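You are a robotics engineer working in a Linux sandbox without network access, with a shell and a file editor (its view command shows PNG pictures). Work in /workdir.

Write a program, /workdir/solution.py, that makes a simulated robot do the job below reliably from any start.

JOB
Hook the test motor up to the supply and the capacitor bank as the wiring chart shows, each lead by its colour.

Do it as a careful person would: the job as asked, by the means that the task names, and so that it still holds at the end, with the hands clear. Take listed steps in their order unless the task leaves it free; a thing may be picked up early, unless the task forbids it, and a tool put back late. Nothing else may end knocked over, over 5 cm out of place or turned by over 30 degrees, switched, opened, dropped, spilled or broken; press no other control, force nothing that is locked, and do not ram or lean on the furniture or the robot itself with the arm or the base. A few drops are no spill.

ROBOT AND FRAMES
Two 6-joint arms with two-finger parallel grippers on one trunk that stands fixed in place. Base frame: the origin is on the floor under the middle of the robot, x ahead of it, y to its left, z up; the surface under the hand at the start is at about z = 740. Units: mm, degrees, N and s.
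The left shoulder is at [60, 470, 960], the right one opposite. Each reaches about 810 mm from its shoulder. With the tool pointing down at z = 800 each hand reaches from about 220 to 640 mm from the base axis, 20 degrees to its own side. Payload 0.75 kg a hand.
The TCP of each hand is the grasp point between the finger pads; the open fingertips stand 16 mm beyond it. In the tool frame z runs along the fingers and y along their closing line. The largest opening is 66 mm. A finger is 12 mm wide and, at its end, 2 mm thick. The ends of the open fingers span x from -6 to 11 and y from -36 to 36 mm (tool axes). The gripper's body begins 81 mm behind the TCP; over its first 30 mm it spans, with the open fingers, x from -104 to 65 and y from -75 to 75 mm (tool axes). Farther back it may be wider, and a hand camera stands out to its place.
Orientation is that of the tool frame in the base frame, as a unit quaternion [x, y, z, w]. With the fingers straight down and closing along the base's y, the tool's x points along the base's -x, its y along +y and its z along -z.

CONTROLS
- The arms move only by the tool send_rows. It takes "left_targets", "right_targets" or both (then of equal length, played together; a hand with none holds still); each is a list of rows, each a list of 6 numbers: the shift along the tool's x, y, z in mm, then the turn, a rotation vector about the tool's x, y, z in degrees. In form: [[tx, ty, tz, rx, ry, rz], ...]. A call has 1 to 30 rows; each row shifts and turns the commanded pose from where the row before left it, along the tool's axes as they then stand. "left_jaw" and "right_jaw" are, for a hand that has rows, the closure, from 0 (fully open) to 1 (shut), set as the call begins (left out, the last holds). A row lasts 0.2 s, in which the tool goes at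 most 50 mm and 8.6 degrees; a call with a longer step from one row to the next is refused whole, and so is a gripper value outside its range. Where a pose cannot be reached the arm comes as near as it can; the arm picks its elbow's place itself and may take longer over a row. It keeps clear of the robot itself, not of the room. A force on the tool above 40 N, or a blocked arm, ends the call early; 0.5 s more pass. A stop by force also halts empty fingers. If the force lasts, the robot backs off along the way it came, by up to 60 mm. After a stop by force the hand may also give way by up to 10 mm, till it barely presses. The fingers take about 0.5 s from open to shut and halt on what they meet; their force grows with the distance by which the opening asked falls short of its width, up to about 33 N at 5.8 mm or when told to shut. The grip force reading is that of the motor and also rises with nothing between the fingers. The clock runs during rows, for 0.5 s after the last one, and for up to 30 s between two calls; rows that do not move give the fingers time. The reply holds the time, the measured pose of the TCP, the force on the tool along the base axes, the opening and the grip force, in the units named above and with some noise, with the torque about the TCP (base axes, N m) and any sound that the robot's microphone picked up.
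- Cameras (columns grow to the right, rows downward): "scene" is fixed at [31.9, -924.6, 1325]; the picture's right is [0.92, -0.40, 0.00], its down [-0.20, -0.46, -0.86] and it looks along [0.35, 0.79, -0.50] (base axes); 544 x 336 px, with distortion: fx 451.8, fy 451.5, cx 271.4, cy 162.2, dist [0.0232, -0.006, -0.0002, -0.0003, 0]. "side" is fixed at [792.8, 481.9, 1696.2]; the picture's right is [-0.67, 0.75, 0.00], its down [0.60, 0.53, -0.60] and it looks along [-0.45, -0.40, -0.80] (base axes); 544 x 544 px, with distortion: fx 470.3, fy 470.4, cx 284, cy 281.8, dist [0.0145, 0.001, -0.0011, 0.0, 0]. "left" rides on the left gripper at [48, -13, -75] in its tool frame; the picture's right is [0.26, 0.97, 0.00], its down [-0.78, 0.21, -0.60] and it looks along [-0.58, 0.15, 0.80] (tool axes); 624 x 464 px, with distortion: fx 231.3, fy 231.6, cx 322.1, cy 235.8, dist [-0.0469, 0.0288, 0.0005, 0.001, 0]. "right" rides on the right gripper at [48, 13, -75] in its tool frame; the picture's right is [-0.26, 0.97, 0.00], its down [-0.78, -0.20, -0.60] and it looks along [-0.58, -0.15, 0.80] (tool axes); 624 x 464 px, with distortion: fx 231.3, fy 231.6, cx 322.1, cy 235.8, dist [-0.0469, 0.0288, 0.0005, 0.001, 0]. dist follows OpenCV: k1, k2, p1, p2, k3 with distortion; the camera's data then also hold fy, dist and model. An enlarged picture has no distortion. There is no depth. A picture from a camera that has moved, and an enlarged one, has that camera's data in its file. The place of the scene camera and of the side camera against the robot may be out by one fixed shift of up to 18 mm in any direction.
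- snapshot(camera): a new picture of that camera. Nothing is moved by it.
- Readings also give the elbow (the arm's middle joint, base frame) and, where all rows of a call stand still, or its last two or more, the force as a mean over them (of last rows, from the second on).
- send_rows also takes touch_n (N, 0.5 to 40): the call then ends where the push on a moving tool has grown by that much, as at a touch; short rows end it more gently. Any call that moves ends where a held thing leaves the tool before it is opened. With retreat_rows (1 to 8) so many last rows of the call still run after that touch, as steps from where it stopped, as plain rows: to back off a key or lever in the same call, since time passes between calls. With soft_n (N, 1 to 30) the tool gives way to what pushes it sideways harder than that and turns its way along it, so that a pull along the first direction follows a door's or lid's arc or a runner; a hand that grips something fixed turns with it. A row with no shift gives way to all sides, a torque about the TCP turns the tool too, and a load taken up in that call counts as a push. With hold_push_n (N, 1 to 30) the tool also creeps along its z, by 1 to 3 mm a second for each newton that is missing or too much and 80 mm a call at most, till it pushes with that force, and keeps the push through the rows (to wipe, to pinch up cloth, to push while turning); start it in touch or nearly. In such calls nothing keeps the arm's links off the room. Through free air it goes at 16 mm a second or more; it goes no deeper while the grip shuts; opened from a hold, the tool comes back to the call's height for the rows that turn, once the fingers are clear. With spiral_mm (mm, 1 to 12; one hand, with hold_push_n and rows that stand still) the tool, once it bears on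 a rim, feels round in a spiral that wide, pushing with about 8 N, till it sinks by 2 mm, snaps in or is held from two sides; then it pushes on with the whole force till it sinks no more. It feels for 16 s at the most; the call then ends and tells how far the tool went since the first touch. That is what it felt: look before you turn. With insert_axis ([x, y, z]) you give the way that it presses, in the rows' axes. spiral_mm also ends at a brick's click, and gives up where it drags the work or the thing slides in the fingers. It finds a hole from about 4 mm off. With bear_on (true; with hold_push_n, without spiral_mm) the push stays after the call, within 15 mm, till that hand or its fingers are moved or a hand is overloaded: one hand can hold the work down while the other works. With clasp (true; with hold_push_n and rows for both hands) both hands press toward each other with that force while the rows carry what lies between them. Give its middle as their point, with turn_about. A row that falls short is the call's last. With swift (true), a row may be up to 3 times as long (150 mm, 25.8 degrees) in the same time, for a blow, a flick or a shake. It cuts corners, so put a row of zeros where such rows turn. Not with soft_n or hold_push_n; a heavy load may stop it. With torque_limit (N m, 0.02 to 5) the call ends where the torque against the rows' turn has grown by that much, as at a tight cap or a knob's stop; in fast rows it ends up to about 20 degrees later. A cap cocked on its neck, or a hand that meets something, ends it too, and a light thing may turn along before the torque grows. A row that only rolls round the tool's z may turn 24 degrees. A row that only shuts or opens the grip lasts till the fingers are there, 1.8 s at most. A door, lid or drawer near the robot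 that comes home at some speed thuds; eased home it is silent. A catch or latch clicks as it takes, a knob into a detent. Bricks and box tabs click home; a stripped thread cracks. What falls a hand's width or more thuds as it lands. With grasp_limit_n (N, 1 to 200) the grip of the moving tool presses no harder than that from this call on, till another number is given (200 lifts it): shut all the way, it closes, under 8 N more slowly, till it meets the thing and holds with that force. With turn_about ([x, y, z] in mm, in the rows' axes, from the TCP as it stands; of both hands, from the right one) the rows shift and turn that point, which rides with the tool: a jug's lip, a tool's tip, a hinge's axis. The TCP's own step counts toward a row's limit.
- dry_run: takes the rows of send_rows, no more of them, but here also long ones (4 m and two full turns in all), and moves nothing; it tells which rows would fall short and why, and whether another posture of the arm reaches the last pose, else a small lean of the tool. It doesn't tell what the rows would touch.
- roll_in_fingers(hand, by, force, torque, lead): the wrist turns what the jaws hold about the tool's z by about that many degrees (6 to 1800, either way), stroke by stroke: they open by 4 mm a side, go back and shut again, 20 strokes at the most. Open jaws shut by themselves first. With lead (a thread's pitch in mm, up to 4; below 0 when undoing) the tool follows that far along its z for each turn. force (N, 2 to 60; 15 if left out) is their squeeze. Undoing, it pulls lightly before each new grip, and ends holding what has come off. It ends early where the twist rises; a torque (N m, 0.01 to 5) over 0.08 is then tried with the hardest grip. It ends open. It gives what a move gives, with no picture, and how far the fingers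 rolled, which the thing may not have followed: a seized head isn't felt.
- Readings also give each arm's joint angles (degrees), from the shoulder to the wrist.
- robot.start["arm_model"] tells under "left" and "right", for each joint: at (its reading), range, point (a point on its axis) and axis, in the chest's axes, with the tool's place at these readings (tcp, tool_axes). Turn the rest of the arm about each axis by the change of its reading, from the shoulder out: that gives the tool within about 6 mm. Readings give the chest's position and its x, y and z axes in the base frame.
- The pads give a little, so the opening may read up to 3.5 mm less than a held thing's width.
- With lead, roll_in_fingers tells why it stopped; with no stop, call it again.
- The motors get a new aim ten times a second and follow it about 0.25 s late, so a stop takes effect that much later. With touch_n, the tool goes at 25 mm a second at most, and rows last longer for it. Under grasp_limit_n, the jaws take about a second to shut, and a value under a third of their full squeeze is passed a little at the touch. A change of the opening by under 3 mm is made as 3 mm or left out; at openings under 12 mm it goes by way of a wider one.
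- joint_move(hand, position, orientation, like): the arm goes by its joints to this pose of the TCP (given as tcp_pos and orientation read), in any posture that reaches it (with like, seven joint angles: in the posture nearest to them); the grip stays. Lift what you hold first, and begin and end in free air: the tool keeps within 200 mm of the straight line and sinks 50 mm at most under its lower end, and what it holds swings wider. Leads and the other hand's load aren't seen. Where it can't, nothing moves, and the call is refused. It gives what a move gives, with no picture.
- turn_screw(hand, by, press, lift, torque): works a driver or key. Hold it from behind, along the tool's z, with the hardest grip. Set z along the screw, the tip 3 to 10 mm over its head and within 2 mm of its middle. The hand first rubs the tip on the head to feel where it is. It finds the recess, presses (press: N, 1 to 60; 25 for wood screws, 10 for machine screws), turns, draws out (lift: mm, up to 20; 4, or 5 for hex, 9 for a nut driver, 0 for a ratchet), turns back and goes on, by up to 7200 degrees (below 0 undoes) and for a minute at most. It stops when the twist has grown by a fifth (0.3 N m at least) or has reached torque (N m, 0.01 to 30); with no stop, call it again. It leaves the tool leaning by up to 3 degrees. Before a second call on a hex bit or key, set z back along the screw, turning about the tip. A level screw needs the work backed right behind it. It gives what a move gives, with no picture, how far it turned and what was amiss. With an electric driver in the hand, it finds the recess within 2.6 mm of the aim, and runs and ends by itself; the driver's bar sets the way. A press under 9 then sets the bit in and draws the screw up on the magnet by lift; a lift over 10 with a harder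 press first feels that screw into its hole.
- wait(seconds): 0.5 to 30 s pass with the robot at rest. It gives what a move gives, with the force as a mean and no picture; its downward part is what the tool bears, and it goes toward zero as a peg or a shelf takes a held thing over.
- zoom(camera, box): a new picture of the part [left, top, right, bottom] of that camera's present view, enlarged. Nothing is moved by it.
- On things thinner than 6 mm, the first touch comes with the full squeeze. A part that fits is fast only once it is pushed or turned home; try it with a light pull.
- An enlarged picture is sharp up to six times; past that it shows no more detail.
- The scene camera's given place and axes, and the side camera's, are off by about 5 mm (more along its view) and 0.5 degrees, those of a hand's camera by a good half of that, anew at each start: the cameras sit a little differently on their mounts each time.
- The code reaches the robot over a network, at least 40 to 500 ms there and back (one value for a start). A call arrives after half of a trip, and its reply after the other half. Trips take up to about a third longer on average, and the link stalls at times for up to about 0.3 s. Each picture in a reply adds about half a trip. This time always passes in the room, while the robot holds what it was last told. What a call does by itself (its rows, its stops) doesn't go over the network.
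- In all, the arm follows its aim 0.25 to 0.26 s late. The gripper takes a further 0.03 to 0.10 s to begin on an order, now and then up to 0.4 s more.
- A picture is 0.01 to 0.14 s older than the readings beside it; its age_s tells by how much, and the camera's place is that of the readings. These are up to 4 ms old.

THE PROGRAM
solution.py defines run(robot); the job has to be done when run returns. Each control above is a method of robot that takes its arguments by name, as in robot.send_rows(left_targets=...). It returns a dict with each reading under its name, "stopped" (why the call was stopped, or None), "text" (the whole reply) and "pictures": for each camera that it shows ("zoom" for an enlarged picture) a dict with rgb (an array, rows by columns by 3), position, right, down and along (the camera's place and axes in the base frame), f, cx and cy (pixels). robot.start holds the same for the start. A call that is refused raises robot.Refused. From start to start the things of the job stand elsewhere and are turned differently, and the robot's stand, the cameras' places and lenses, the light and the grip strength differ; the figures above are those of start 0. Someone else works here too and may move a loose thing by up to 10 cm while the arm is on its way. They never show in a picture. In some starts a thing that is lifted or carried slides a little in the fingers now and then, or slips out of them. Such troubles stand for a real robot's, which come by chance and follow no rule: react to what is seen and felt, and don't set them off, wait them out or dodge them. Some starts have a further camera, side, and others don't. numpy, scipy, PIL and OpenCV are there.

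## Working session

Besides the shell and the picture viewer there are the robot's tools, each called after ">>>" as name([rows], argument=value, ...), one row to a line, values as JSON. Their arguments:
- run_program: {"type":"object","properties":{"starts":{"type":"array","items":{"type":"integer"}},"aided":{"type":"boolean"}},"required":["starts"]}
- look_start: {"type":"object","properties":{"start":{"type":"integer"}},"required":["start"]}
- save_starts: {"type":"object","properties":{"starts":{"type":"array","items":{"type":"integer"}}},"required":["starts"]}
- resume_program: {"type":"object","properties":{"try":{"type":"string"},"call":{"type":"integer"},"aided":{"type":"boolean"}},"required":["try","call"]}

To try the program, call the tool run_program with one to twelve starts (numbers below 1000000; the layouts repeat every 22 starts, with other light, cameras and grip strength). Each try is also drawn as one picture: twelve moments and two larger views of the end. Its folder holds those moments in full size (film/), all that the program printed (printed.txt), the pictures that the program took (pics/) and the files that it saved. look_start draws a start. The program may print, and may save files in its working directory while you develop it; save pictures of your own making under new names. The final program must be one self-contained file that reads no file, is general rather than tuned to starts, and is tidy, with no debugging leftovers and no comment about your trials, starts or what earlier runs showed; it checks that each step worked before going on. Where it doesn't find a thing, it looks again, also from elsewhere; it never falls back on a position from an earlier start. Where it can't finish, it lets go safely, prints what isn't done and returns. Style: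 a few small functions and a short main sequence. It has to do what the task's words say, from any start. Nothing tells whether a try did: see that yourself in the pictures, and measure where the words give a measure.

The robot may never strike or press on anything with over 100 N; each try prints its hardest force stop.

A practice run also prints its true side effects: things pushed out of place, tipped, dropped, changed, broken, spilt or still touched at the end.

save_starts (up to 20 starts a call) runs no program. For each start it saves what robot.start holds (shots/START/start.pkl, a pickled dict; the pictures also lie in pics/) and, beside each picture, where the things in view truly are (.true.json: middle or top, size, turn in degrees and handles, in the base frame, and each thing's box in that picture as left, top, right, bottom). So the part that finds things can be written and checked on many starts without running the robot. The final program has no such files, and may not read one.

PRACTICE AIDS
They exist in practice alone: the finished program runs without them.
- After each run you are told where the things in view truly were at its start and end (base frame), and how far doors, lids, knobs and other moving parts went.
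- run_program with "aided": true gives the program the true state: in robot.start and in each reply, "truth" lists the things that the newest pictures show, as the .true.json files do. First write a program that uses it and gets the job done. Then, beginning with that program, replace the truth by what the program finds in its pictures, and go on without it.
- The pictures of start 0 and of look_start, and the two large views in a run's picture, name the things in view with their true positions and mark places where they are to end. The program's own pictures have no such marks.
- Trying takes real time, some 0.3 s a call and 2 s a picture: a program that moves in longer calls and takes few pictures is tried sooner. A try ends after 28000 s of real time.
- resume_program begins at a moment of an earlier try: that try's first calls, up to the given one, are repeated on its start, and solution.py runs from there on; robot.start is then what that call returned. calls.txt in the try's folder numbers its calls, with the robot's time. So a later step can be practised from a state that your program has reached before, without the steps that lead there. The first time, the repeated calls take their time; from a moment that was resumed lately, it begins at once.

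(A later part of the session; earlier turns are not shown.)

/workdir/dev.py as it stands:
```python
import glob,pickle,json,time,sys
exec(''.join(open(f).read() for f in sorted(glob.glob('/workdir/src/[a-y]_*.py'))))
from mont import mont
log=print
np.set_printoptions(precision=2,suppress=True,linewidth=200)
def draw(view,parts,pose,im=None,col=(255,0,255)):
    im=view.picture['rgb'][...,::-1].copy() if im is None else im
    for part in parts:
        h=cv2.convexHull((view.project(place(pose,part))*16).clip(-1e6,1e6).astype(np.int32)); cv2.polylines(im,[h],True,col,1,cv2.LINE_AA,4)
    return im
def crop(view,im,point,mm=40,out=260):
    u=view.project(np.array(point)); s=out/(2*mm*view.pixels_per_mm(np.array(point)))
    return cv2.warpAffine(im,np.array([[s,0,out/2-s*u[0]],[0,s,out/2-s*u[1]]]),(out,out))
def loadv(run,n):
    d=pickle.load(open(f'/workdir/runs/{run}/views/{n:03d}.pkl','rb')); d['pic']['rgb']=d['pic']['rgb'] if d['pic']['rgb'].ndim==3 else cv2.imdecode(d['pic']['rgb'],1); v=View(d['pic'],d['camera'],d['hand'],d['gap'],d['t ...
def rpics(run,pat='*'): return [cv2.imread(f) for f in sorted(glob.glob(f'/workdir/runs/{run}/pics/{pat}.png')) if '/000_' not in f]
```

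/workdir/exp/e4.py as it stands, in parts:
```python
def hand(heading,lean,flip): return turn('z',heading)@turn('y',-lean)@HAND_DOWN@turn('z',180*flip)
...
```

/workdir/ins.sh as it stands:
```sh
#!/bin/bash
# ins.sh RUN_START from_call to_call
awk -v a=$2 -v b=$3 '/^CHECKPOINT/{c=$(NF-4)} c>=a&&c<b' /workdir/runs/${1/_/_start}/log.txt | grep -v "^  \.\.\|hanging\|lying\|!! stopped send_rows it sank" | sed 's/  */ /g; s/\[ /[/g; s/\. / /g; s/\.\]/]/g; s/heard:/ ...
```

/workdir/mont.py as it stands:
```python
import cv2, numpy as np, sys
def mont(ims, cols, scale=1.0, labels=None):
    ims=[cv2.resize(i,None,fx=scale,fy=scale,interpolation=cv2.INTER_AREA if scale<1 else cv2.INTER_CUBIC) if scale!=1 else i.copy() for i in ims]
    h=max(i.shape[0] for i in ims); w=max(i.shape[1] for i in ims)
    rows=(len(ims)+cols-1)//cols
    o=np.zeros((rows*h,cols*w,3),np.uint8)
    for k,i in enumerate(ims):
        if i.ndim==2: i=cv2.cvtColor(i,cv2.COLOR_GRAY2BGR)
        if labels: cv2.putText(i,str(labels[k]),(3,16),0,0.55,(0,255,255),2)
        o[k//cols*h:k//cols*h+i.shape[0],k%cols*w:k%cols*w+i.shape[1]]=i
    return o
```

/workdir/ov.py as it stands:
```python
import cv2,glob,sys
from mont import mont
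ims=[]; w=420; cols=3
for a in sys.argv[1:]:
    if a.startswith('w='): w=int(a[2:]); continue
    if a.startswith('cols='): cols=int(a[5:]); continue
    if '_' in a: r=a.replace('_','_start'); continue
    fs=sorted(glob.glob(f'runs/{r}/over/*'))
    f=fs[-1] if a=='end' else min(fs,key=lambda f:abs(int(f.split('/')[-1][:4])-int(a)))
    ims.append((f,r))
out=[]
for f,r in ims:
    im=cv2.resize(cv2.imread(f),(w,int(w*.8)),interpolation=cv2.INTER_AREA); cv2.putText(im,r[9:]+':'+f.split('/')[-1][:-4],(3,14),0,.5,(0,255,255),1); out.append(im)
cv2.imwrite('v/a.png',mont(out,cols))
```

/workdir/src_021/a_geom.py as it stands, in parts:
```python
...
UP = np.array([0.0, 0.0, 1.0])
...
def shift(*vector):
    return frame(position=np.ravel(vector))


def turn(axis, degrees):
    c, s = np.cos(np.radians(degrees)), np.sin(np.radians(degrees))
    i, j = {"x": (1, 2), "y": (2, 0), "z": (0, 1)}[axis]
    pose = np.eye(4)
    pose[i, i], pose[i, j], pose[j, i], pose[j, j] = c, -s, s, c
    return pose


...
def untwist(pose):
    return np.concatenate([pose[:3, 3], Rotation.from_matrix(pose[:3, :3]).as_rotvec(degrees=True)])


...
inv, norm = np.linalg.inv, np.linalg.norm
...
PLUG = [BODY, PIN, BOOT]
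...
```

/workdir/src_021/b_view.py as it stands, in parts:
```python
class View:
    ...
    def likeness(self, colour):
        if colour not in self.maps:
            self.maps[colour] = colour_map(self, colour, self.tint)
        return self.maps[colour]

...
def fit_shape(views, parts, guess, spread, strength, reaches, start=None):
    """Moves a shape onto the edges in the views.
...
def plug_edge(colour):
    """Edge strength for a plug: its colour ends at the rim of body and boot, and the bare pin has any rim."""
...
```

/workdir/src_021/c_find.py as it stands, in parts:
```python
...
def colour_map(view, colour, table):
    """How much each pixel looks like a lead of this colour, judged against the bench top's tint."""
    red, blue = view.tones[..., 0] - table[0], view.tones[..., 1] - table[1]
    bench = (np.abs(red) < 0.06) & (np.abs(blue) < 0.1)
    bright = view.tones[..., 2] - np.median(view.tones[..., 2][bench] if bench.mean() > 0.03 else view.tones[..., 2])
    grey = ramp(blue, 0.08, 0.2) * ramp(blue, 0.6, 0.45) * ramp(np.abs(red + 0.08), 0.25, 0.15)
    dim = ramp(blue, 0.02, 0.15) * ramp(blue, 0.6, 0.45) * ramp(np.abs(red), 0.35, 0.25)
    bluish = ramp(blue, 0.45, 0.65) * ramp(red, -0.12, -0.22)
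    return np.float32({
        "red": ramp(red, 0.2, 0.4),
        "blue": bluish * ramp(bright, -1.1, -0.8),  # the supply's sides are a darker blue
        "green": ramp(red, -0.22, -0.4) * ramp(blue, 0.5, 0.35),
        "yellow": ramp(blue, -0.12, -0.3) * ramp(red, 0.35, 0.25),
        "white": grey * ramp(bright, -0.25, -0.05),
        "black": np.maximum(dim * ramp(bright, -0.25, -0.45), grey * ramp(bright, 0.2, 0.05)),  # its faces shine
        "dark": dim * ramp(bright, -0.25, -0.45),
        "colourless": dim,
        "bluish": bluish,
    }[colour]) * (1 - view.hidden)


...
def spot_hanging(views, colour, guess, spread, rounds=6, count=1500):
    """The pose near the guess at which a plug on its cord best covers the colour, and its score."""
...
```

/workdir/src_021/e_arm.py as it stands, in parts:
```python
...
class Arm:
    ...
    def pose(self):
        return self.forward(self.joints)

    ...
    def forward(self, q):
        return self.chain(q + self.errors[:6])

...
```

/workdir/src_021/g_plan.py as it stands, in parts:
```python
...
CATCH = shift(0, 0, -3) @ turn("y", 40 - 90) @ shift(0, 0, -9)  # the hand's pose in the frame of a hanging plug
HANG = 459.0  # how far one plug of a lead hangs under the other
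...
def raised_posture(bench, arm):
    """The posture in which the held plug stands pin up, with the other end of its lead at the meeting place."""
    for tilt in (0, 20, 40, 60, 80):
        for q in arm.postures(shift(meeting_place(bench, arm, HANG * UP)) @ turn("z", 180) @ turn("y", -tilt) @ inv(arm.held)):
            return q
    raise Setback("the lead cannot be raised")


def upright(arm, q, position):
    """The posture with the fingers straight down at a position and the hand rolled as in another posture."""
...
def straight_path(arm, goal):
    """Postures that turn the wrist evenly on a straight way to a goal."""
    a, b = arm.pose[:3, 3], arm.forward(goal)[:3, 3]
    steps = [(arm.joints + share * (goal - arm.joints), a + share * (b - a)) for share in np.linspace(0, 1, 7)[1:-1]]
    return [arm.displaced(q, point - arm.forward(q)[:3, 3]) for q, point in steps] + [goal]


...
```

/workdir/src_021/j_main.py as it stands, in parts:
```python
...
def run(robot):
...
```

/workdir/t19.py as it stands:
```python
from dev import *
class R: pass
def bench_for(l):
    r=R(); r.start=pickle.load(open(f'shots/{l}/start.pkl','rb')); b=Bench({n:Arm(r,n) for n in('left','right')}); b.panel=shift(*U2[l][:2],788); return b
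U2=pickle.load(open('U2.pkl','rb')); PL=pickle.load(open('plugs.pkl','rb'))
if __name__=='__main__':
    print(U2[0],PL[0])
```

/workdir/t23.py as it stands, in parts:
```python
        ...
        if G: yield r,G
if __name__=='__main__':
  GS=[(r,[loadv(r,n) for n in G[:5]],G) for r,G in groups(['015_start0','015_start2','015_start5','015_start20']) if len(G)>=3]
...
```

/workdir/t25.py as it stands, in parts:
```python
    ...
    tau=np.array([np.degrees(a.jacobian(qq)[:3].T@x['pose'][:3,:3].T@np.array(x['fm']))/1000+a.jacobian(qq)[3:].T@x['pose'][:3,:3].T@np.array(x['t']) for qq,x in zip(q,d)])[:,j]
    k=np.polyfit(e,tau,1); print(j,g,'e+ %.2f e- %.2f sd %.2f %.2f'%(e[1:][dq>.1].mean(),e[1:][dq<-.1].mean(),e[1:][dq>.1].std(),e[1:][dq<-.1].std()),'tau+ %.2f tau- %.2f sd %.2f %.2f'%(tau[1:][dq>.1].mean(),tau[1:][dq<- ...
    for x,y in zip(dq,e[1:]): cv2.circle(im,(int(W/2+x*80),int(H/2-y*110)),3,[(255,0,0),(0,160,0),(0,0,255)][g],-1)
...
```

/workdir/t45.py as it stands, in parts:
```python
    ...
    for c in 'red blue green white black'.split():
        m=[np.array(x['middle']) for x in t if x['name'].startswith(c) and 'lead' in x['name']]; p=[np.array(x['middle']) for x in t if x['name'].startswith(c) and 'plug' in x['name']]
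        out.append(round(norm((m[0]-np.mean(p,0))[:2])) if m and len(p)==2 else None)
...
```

```bash
cd /workdir && sed -i "s/x\['middle'\]/x['centre']/g" t45.py && python3 t45.py
```

```text
0 [132, 131, 133, 132, 132] | 1 [132, 132, 132, 132, 132] | 2 [124, 132, 125, 131, 132] | 3 [132, 132, 127, 102, 103] | 4 [132, 132, 118, None, 132] | 5 [132, 132, 132, 123, 132] | 6 [131, 132, 112, 132, 131] | 7 [119, 132, 132, 132, 132] | 8 [131, 132, 131, 127, 132] | 9 [132, 132, 113, 125, 132] | 10 [132, 131, 126, 130, 133] | 11 [132, 132, 115, 129, 132] | 12 [132, 132, 131, 132, 132] | 13 [132, 133, 116, 132, 132] | 14 [132, 132, 132, 132, 132] | 15 [132, 132, 100, 94, 132] | 16 [130, 132, 132, 132, 125] | 17 [131, 131, 132, 132, 126] | 18 [131, 132, 128, 109, 132] | 19 [132, 132, 126, 122, 132] | 20 [131, 132, 133, 132, 132] | 21 [130, 132, 132, 132, 132] | 
43 [175.  70. 178. 175. 126. 175.] [-175. -104.    2. -175. -105. -175.]
one gain [3.78] [1.47 1.74] [1.89 2.95]
[0.59 1.77 6.39 4.72 1.34 3.78] [1.33 1.55] [-0.06 -0.25]
[[-1.4   1.5  -2.51  4.39 -2.93  2.83]
 [-1.4   1.6  -1.15  5.06 -2.59  3.09]
 [-2.16 -0.07 -5.05 -3.12 -4.24 -1.03]
 [-3.7   5.4  -3.25  3.18 -2.95  2.75]
 [-2.5   3.3  -2.15  3.32 -2.47  2.73]
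 [-6.46  1.62 -5.12  1.67 -3.84  0.5 ]
 [-0.6   0.6  -2.89 -3.32 -2.09 -2.32]
 [-2.   -2.32 -3.99 -2.59 -1.82 -3.34]
 [-6.06  2.18 -5.18  4.41 -4.49  1.6 ]
 [-3.21 -7.8  -1.72 -4.06 -1.86 -3.37]
 [-3.5   6.4  -1.41  5.29 -2.04  3.33]
 [-2.9  -2.3  -2.95 -1.64 -1.99 -2.98]
 [-2.5  -3.6  -2.3  -2.75 -1.69 -2.74]
 [-4.47  3.76 -3.13  4.06 -2.71  3.32]
 [-2.59  2.27 -3.99  3.38 -2.6   3.42]
 [-2.6  -5.3  -2.38 -2.85 -1.8  -2.94]
 [-1.8   2.5  -1.68  4.36 -1.81  3.29]
 [-6.18  0.8  -5.6   1.29 -4.16  0.93]
 [-0.88 -1.04 -5.8   1.02 -3.9   0.91]
 [-3.51 -0.12 -5.87  0.6  -4.1   1.04]
 [ 2.16 -4.48 -0.47 -3.01  0.25 -2.46]
 [-2.19  0.15  0.97  2.15  0.26  2.28]]
```

```bash
cd /workdir && awk '/^CHECKPOINT black/{c++} c==1' runs/021_start33/log.txt | grep "lying\|plugs" | cut -c1-140 | head -14; echo; awk '/^CHECKPOINT black/{c++} c==1' runs/021_start28/log.txt | grep "lying\|plugs" | cut -c1-140 | head -10; cat > t46.py <<'E'
from dev import *
ims=[]
for a in sys.argv[2:]:
    if '_' in a: run=a.replace('_','_start'); continue
    v=loadv(run,int(a)); im=v.picture['rgb'][...,::-1].copy(); cv2.putText(im,run[9:]+':'+a,(5,25),0,0.9,(0,255,0),2)
    ims+=[cv2.resize(im,(312,232),interpolation=cv2.INTER_AREA),cv2.resize(cv2.cvtColor(np.uint8(v.likeness(sys.argv[1])*255),cv2.COLOR_GRAY2BGR),(312,232),interpolation=cv2.INTER_AREA)]
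cv2.imwrite('v/a.png',mont(ims,4))
E
python3 t46.py black 021_33 58 59 60 61 021_28 63 64 65 66
```

```text
    lying black [61, 66] [503.5  28.5 760.2] 5.68 tilt 4.16 score 1.1 [0.1 0.  0.3] 0.89 0.91
    lying black [61, 66] [477.6  -5.9 743.8] -81.64 tilt 2.24 score 1.02 [0.3 0.1 0.4] 0.91 1.0
    lying black [61, 66] [477.6  -9.7 749.7] -83.54 tilt -4.22 score 1.0 [0.2 0.1 0.2] 0.92 1.0
    lying black [61, 66] [477.6 -17.6 762. ] -83.77 tilt 3.36 score 0.99 [0.2 0.1 0.2] 0.94 1.0
    lying black [61, 66] [484.   24.8 754.4] 179.13 tilt 0.99 score 0.98 [0.1 0.2 0.3] 0.87 0.71
    lying black [61, 66] [486.4  19.2 769.8] -173.16 tilt -4.44 score 0.95 [0.1 0.1 0.2] 0.9 0.87
 plugs []
    lying black [69, 74] [514.  114.4 758.2] 67.42 tilt 10.05 score 1.04 [0.1 0.1 0.2] 0.9 0.8
    lying black [69, 74] [512.8 108.  749.5] 71.02 tilt 6.38 score 1.03 [0.1 0.  0.2] 0.92 0.74
    lying black [69, 74] [511.5  75.2 752.6] -146.7 tilt -1.8 score 1.02 [0.1 0.4 0.1] 0.8 0.76
    lying black [69, 74] [513.2 118.  763. ] 70.14 tilt 13.03 score 1.01 [0.1 0.1 0.2] 0.88 0.81
    lying black [69, 74] [509.9  70.8 747.8] -149.29 tilt -4.23 score 1.0 [0.  0.3 0.1] 0.82 0.72
    lying black [69, 74] [507.4  80.3 762.3] -129.11 tilt -9.48 score 0.96 [0.1 0.3 0.2] 0.88 0.82
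    lying black [70, 75] [505.1  72.8 754.1] -136.48 tilt -6.41 score 1.26 [0.1 0.3 0.1] 0.92 0.92

    lying black [65, 70] [ 445.7 -142.5  800.3] 3.08 tilt -5.54 score 1.34 [0.4 0.4 0.1] 0.84 0.95
    lying black [65, 70] [ 437.7 -133.1  783.7] 8.27 tilt 0.66 score 1.29 [0.1 0.4 0. ] 0.92 0.98
    lying black [65, 70] [ 405.4 -135.4  793.6] 177.17 tilt -3.01 score 1.18 [0.1 0.2 0.1] 0.63 0.94
    lying black [65, 70] [ 404.4 -139.3  789.1] 179.84 tilt -1.51 score 1.16 [0.5 0.  0.1] 0.8 0.96
    lying black [65, 70] [ 437.6 -136.4  782.6] 0.98 tilt 2.69 score 1.12 [0.4 0.3 0.1] 0.93 0.97
    lying black [65, 70] [ 442.  -138.7  800.7] -1.03 tilt -1.41 score 1.08 [0.  0.4 0.1] 0.67 0.7
    lying black [66, 71] [495.5 -93.2 793.7] -89.32 tilt 0.03 score 0.93 [0.5 0.3 0.1] 0.6 0.57
    lying black [66, 71] [486.4 -88.2 772.2] -89.63 tilt -2.32 score 0.92 [0.4 0.1 0.1] 0.69 0.74
    lying black [66, 71] [490.2 -86.9 777.7] -83.15 tilt -11.18 score 0.91 [0.1 0.3 0.2] 0.67 0.73
    lying black [66, 71] [493.4 -87.2 796.7] -84.09 tilt -4.05 score 0.91 [0.1 0.2 0.4] 0.62 0.72
```

View /workdir/v/a.png

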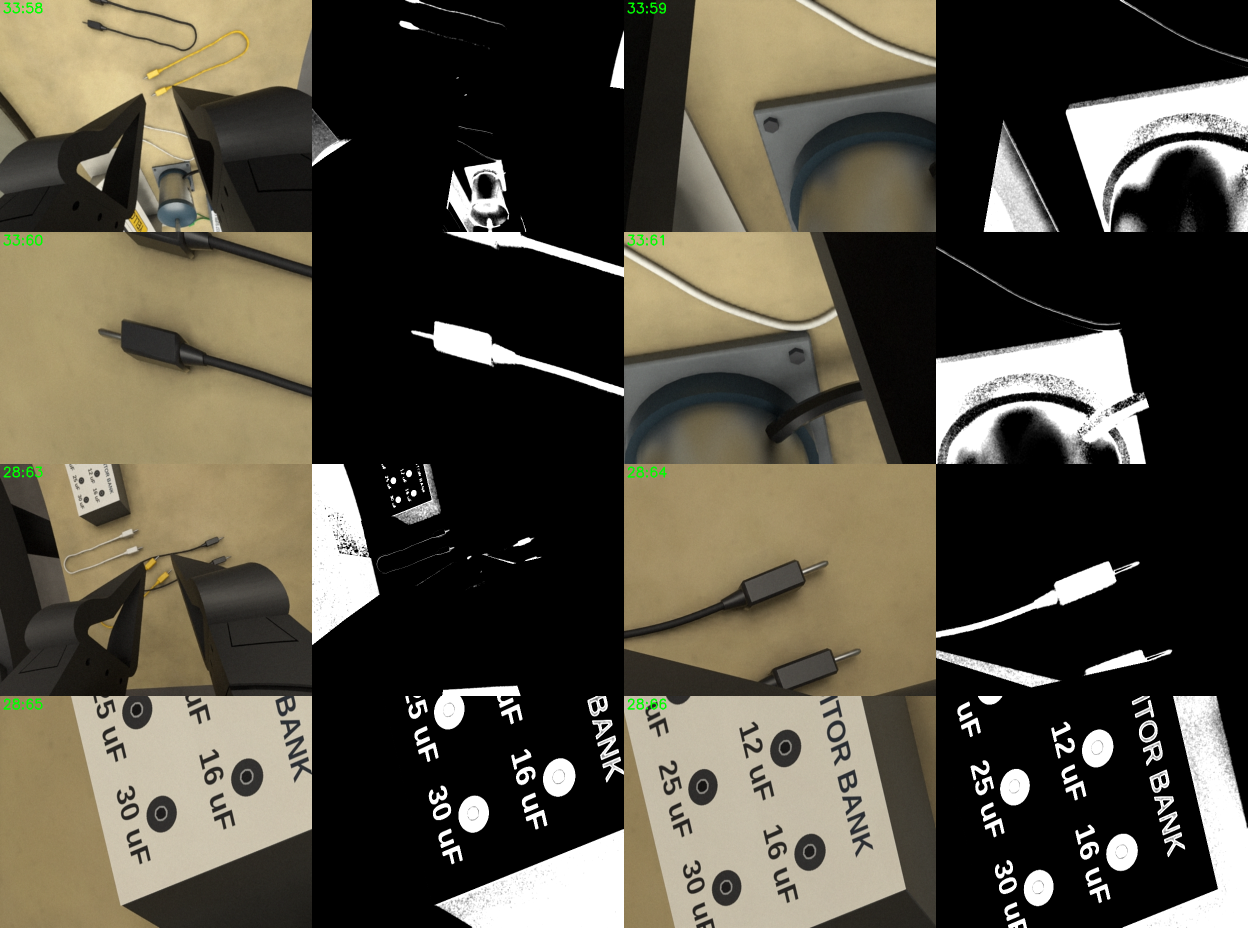

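```bash
cd /workdir && cat > t47.py <<'E'
from dev import *
log=lambda *a:None
def held_fit(view,colour,meant):
    if colour != "black": view.hidden[:] = 0
    edge=plug_edge("bluish" if colour == "blue" else colour); out=[]
    for tilt in (0,14,28,44,-14):
        g=view.hand@meant@shift(0,0,-3)@turn('y',tilt)@shift(0,0,3)
        fits=[fit_shape([view], PLUG, g, (2.5, 1.5, 4, 1.5, 6, 1.5), edge, (3, 1.5, 0.8, 0.5, 0.3),g@shift(x,0,z)) for x,z in ((0,0),(0,-5),(0,5),(4,0),(-4,0))]
        out.append(max(fits,key=lambda f:f[1]@(1,.6,.5)))
    return out
if __name__=='__main__':
  ims=[]
  for a in sys.argv[1:]:
    if '_' in a: run=a.replace('_','_start'); continue
    v=loadv(run,int(a)); c=v.d['loc']['colour']; t=time.time(); F=held_fit(v,c,inv(CATCH)); sc=[f[1]@(1,.6,.5) for f in F]; p=F[np.argmax(sc)][0]
    u=untwist(inv(v.hand@inv(CATCH))@p); print(run[9:],a,np.array(sc),u[[0,2,4]].round(1),round(time.time()-t,1))
    im=draw(v,PLUG,p); cv2.putText(im,f'{run[9:]}:{a} {u[4]:.0f}',(5,25),0,0.9,(0,255,0),2); ims.append(cv2.resize(im[:,120:504],(256,309),interpolation=cv2.INTER_AREA))
  cv2.imwrite('v/a.png',mont(ims,5))
E
python3 t47.py 021_33 274 276 278 282 297 301 240 250 254 021_66 97 109 123 125 021_26 130 141 168 172 186 021_28 136 34
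```

```text
33 274 [0.7  0.92 1.01 1.18 0.65] [ 5.3 -4.  40. ] 0.4
33 276 [0.65 0.73 1.08 1.13 0.59] [ 4.1 -3.6 36.4] 0.4
33 278 [0.68 0.65 0.56 0.6  0.64] [ 0.  -4.7  2.9] 0.4
33 282 [0.57 0.56 0.61 0.95 0.52] [ 0.  -4.2 53.6] 0.4
33 297 [1.36 1.3  1.19 0.89 1.43] [-0.2  2.  -9.7] 0.4
33 301 [0.68 0.56 0.57 0.98 0.64] [-4.  -4.4 59. ] 0.4
33 240 [1.21 1.1  1.09 0.85 1.39] [ 1.7 -3.5 -9.8] 0.4
33 250 [1.17 1.2  0.97 0.81 1.28] [ 1.8 -4.9 -5.3] 0.3
33 254 [1.23 1.17 0.84 0.68 1.18] [ 2.5 -4.9 -0.4] 0.4
66 97 [0.88 0.85 0.46 0.34 0.84] [-2.6  3.5  2.7] 0.4
66 109 [0.65 0.68 0.72 0.62 0.46] [-0.  -0.4 32.6] 0.4
66 123 [0.49 0.6  0.7  0.68 0.45] [ 0.6 -3.1 35. ] 0.4
66 125 [0.38 0.37 0.46 0.65 0.41] [-1.3 -5.8 43.7] 0.3
26 130 [0.61 0.59 0.52 0.46 0.59] [ 2.9  0.8 -1.5] 0.4
26 141 [0.43 0.42 0.42 0.39 0.43] [ -1.9  -3.8 -16.7] 0.4
26 168 [0.77 1.07 1.15 1.11 0.65] [ 3.4 -2.1 28.3] 0.4
26 172 [0.49 0.6  0.48 0.62 0.57] [-3.3 -4.  53.3] 0.4
26 186 [0.86 0.49 0.53 0.54 0.74] [ 1.  -5.6 -2. ] 0.4
28 136 [1.64 1.19 1.06 0.81 1.5 ] [-2.1 -0.1 -4.5] 0.4
28 34 [1.27 1.26 0.85 0.64 1.19] [-0.9 -0.4 -0.6] 0.4
```

View /workdir/v/a.png

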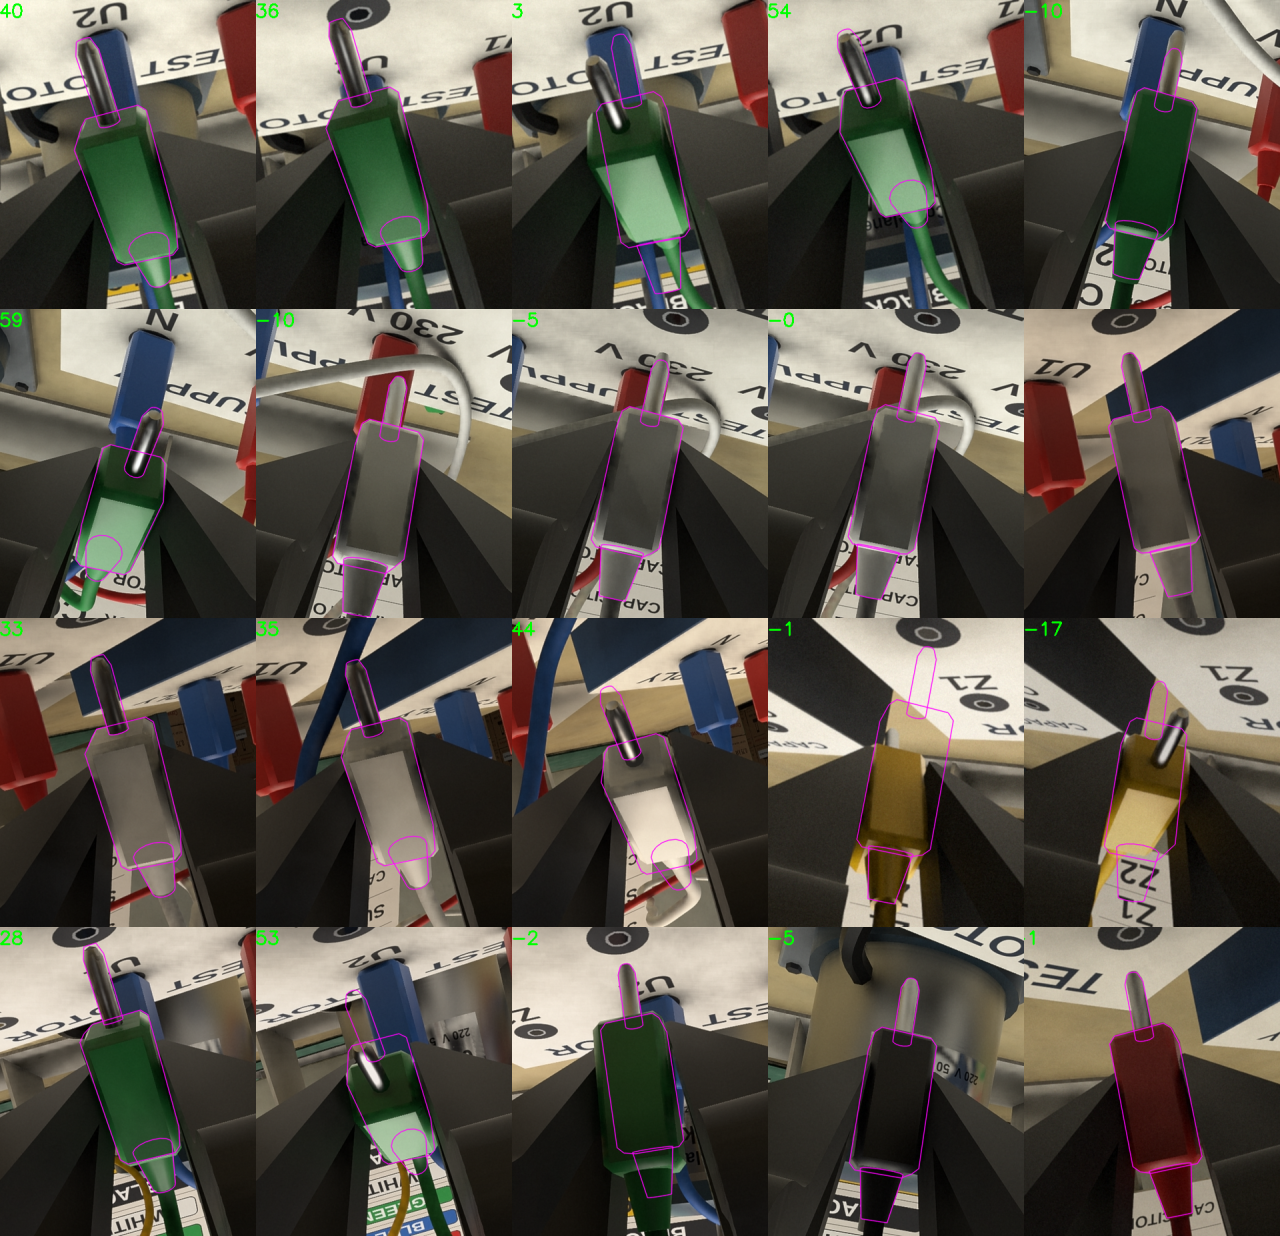

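```bash
cd /workdir && cat > t48.py <<'E'
from t19 import *
for cp in (65,260):
    c,B,A=pickle.load(open(f'runs/021_start66/cp_{cp}.pkl','rb')); b=bench_for(0); b.__dict__.update(B)
    for n in A: b.arms[n].__dict__.update(A[n])
    arm=b.arms['left']; top, spot = raised_posture(b, arm), np.r_[arm.pose[:2, 3] - (50, 0), b.table + HANG + 65]; pos=spot-230*UP
    for q in [arm.joints,*straight_path(arm, upright(arm, arm.joints, pos)), upright(arm, top, pos),top]: print(q.round(),arm.forward(q)[:3,3].round(),arm.forward(q)[:3,2])
E
python3 t48.py; sed -n 65,72p runs/021_start66/calls.txt; ls runs/021_start26/over | sed -n 25,45p | tr '\n' ' '; python3 ov.py 021_26 376 392 402 409 021_28 595 601 610 631 021_66 304 326 387 475 w=310 cols=4
```

```text
[  33.   14.  148. -142.   21.  -12.] [372. 323. 797.] [ 0.63 -0.12 -0.77]
[  38.   10.  153. -119.   20.  -36.] [329. 346. 794.] [ 0.57 -0.01 -0.82]
[ 42.   5. 158. -95.  20. -60.] [287. 370. 791.] [ 0.49  0.08 -0.87]
[ 44.   1. 162. -71.  19. -83.] [244. 393. 789.] [ 0.37  0.15 -0.92]
[  43.   -4.  166.  -47.   19. -107.] [202. 417. 786.] [ 0.22  0.18 -0.96]
[  34.   -9.  171.  -24.   18. -131.] [159. 441. 783.] [ 0.06  0.15 -0.99]
[   8.  -16.  178.    0.   18. -155.] [116. 464. 780.] [-0.06  0.02 -1.  ]
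[  30.   -9.  105.    0.   84. -170.] [ 322.  323. 1035.] [-0.04  0.05 -1.  ]
[  92.   12.   74. -123.   87.  -93.] [ 212.   50. 1367.] [0.83 0.01 0.56]
[ 21.  14. 142. -74.  32. -30.] [370. 472. 800.] [ 0.38  0.46 -0.8 ]
[ 21.  10. 146. -62.  31. -42.] [332. 474. 799.] [ 0.27  0.43 -0.86]
[ 19.   6. 150. -49.  29. -54.] [295. 476. 797.] [ 0.17  0.38 -0.91]
[ 17.   1. 154. -37.  28. -67.] [257. 478. 795.] [ 0.07  0.31 -0.95]
[ 12.  -3. 159. -25.  26. -79.] [219. 480. 794.] [-0.01  0.22 -0.97]
[  5.  -8. 165. -12.  25. -91.] [181. 482. 792.] [-0.06  0.12 -0.99]
[  -8.  -16.  172.    0.   24. -104.] [143. 484. 790.] [-0.06  0.   -1.  ]
[   1.  -16.  112.    0.   84. -170.] [ 320.  472. 1035.] [-0.06  0.02 -1.  ]
[  92.   13.   75. -124.   88.  -93.] [ 210.   50. 1367.] [0.82 0.02 0.58]
65 128.5 s wait
66 129.6 s send_rows
67 129.8 s zoom
68 131.5 s send_rows
69 132.6 s wait
70 133.7 s wait
71 134.8 s wait
72 135.9 s send_rows
0288_released.jpg 0292_carried.jpg 0311_released.jpg 0313_blue.jpg 0346_rolled.jpg 0348_lifted.jpg 0350_circled.jpg 0366_rolled.jpg 0368_aside.jpg 0371_carried.jpg 0388_setback.jpg 0395_rolled.jpg 0397_lifted.jpg 0399_setback.jpg 0420_rolled.jpg 0422_aside.jpg 0425_carried.jpg 0446_released.jpg 0450_carried.jpg 0470_released.jpg 0472_white.jpg 
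```

View /workdir/v/a.png

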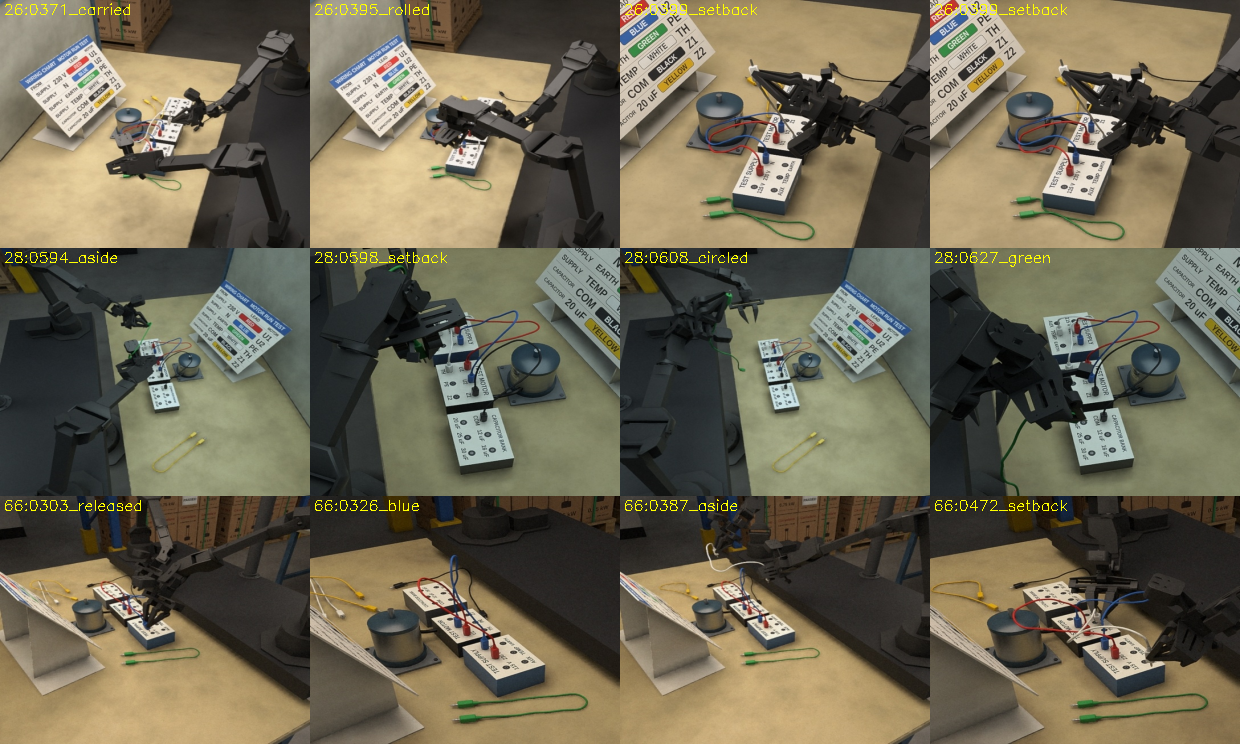

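```bash
cd /workdir && cat > t49.py <<'E'
from dev import *
log=lambda *a:None
sets={'black':[('26',[51]),('26',[52,53]),('26',[54,55]),('26',[56]),('28',[127,128]),('28',[129,130,131]),('33',[187,188,189]),('66',[50]),('66',[52,53,54])],
'white':[('26',[89]),('26',[89,90,91]),('26',[96,97,98]),('28',[153]),('28',[153,154,155]),('33',[229]),('33',[229,230,231]),('66',[92,93,94]),('66',[111,112,113])]}
ims=[]
for c,tones in (('black',('colourless','dark')),('white',('colourless','white'))):
  for tone in tones:
    for s,ns in sets[c]:
        vs=[loadv('021_start'+s,n) for n in ns]; g=vs[0].d['loc']['plug']
        rough,score=spot_hanging(vs,tone,g,(12,20,20,8,8))
        edge=plug_edge('black' if tone=='dark' else tone)
        fits=[fit_shape(vs,PLUG,rough@turn('z',y),(3,3,3,5,5,15),edge,(3,1.8,1,.5,.3)) for y in(0,-30,30)]
        p,sh=max(fits,key=lambda f:f[1]@(1,.2,.3)); v=vs[-1]
        im=crop(v,draw(v,PLUG,p),p[:3,3],42,140); cv2.putText(im,'%.2f %.2f'%(score,score+sh@(.6,.15,.25)),(1,12),0,.45,(0,255,0),1); ims.append(im)
cv2.imwrite('v/a.png',mont(ims,9))
E
python3 t49.py
```

```text
(no output)
```

View /workdir/v/a.png

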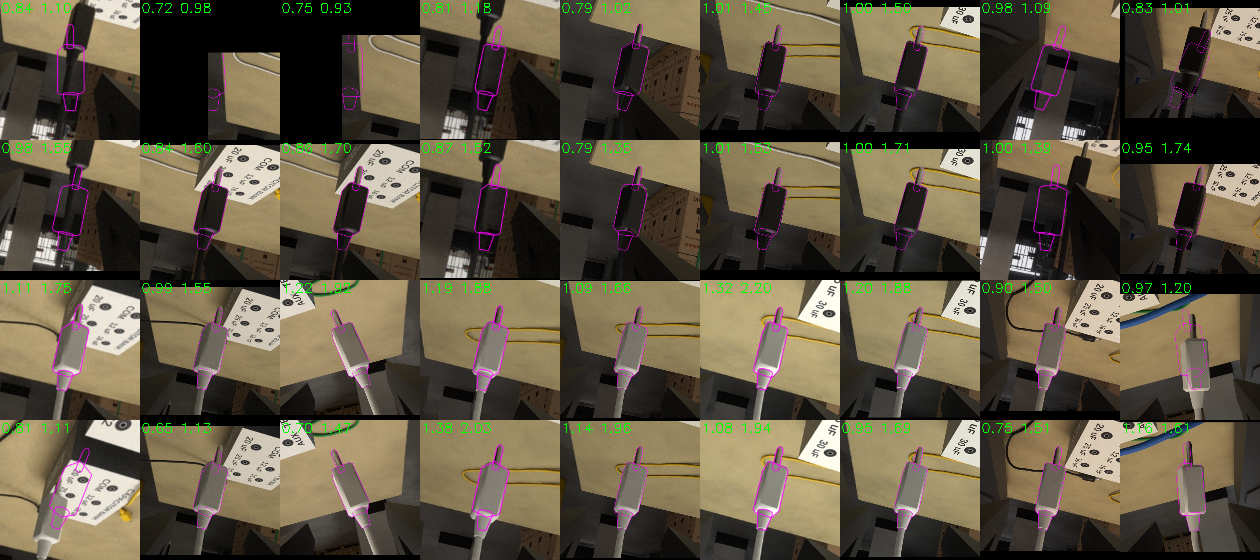

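```bash
cd /workdir && ./ins.sh 021_33 1003 1047; python3 - <<'E'
import pickle,numpy as np
np.set_printoptions(precision=1,suppress=True)
for n in (238,256,295,305): d=pickle.load(open(f'/workdir/runs/021_start33/views/{n}.pkl','rb')); print(n,d['q'],d['filled'])
E
grep -rn "pull" runs/019*/log.txt | head -12 | cut -c1-160
```

```text
CHECKPOINT green call 1003 clock 1833.7 view 305
 aim 305 [-0.9 -0 0.1] [0.2 -0 0.3] 10 0.0
 pull 8 13.94 [-2 -1.2 -7.1] 11.7  snap
 pull 14 12.94 [-0.7 2.9 -10.6] 11.7  snap
 pull 18 11.39 [0.3 2.4 -14.7] 11.7  snap
 pull 21 10.29 [-2.7 -6.2 -17.4] 11.7  snap
 pull 24 8.19 [-3.1 0.8 -16.1] 12.0  snap
 !! stopped send_rows the arm was blocked; the commanded pose is now the measured bear
 setback stopped in row 8 (right hand): the arm was blocked; the commanded pose is now the measured one
CHECKPOINT green call 1023 clock 1870.2 view 306
 aim 306 [-0.9 0.2 -0.1] [0.2 -0.1 0.3] 7 0.0
 pull 8 11.19 [-0.4 -1.1 -2.9] 0.0  snap pop
 pull 14 -7.11 [-0.1 -0.1 -4.2] 0.0  snap pop
 setback the plug does not come out
238 [  68.3   44.2   95.4 -148.1   27.   159.2] {'U1': 20, '230 V': 0, 'U2': 10, 'N': 0, 'Z1': 10, 'COM': 0}
256 [ 79.1  43.7  77.8 -62.6  44.9 100.8] {'U1': 20, '230 V': 0, 'U2': 10, 'N': 0, 'Z1': 10, 'COM': 0, 'TH': 20}
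295 [ 74.1  47.6  72.1 -55.   50.1  96.4] {'U1': 20, '230 V': 0, 'U2': 10, 'N': 0, 'Z1': 10, 'COM': 0, 'TH': 20}
305 [ 80.3  41.6  82.6 -62.1  51.7 109.2] {'U1': 20, '230 V': 0, 'U2': 10, 'N': 0, 'Z1': 10, 'COM': 0, 'TH': 20, 'PE': 10}
89:pull 5 [ 0.1 -0.4 13.3] [-0.6  0.9 -5.7] heard: snap
90:pull 9 [ 0.  -0.4 13.2] [-0.  -0.3 -7.9] heard: snap
91:pull 13 [-0.2 -0.4 12.1] [ -1.5   2.3 -10.1] heard: snap
92:pull 17 [-0.2 -0.4 11.6] [ -2.3  -1.3 -13.5] heard: snap
93:pull 21 [-0.4 -1.   9.1] [ -2.4   3.3 -17.3] heard: snap
95:pull 25 [ -4.5 -17.2 -17.6] [ 0.2  0.2 -4.1] heard: snapheard: pop
```

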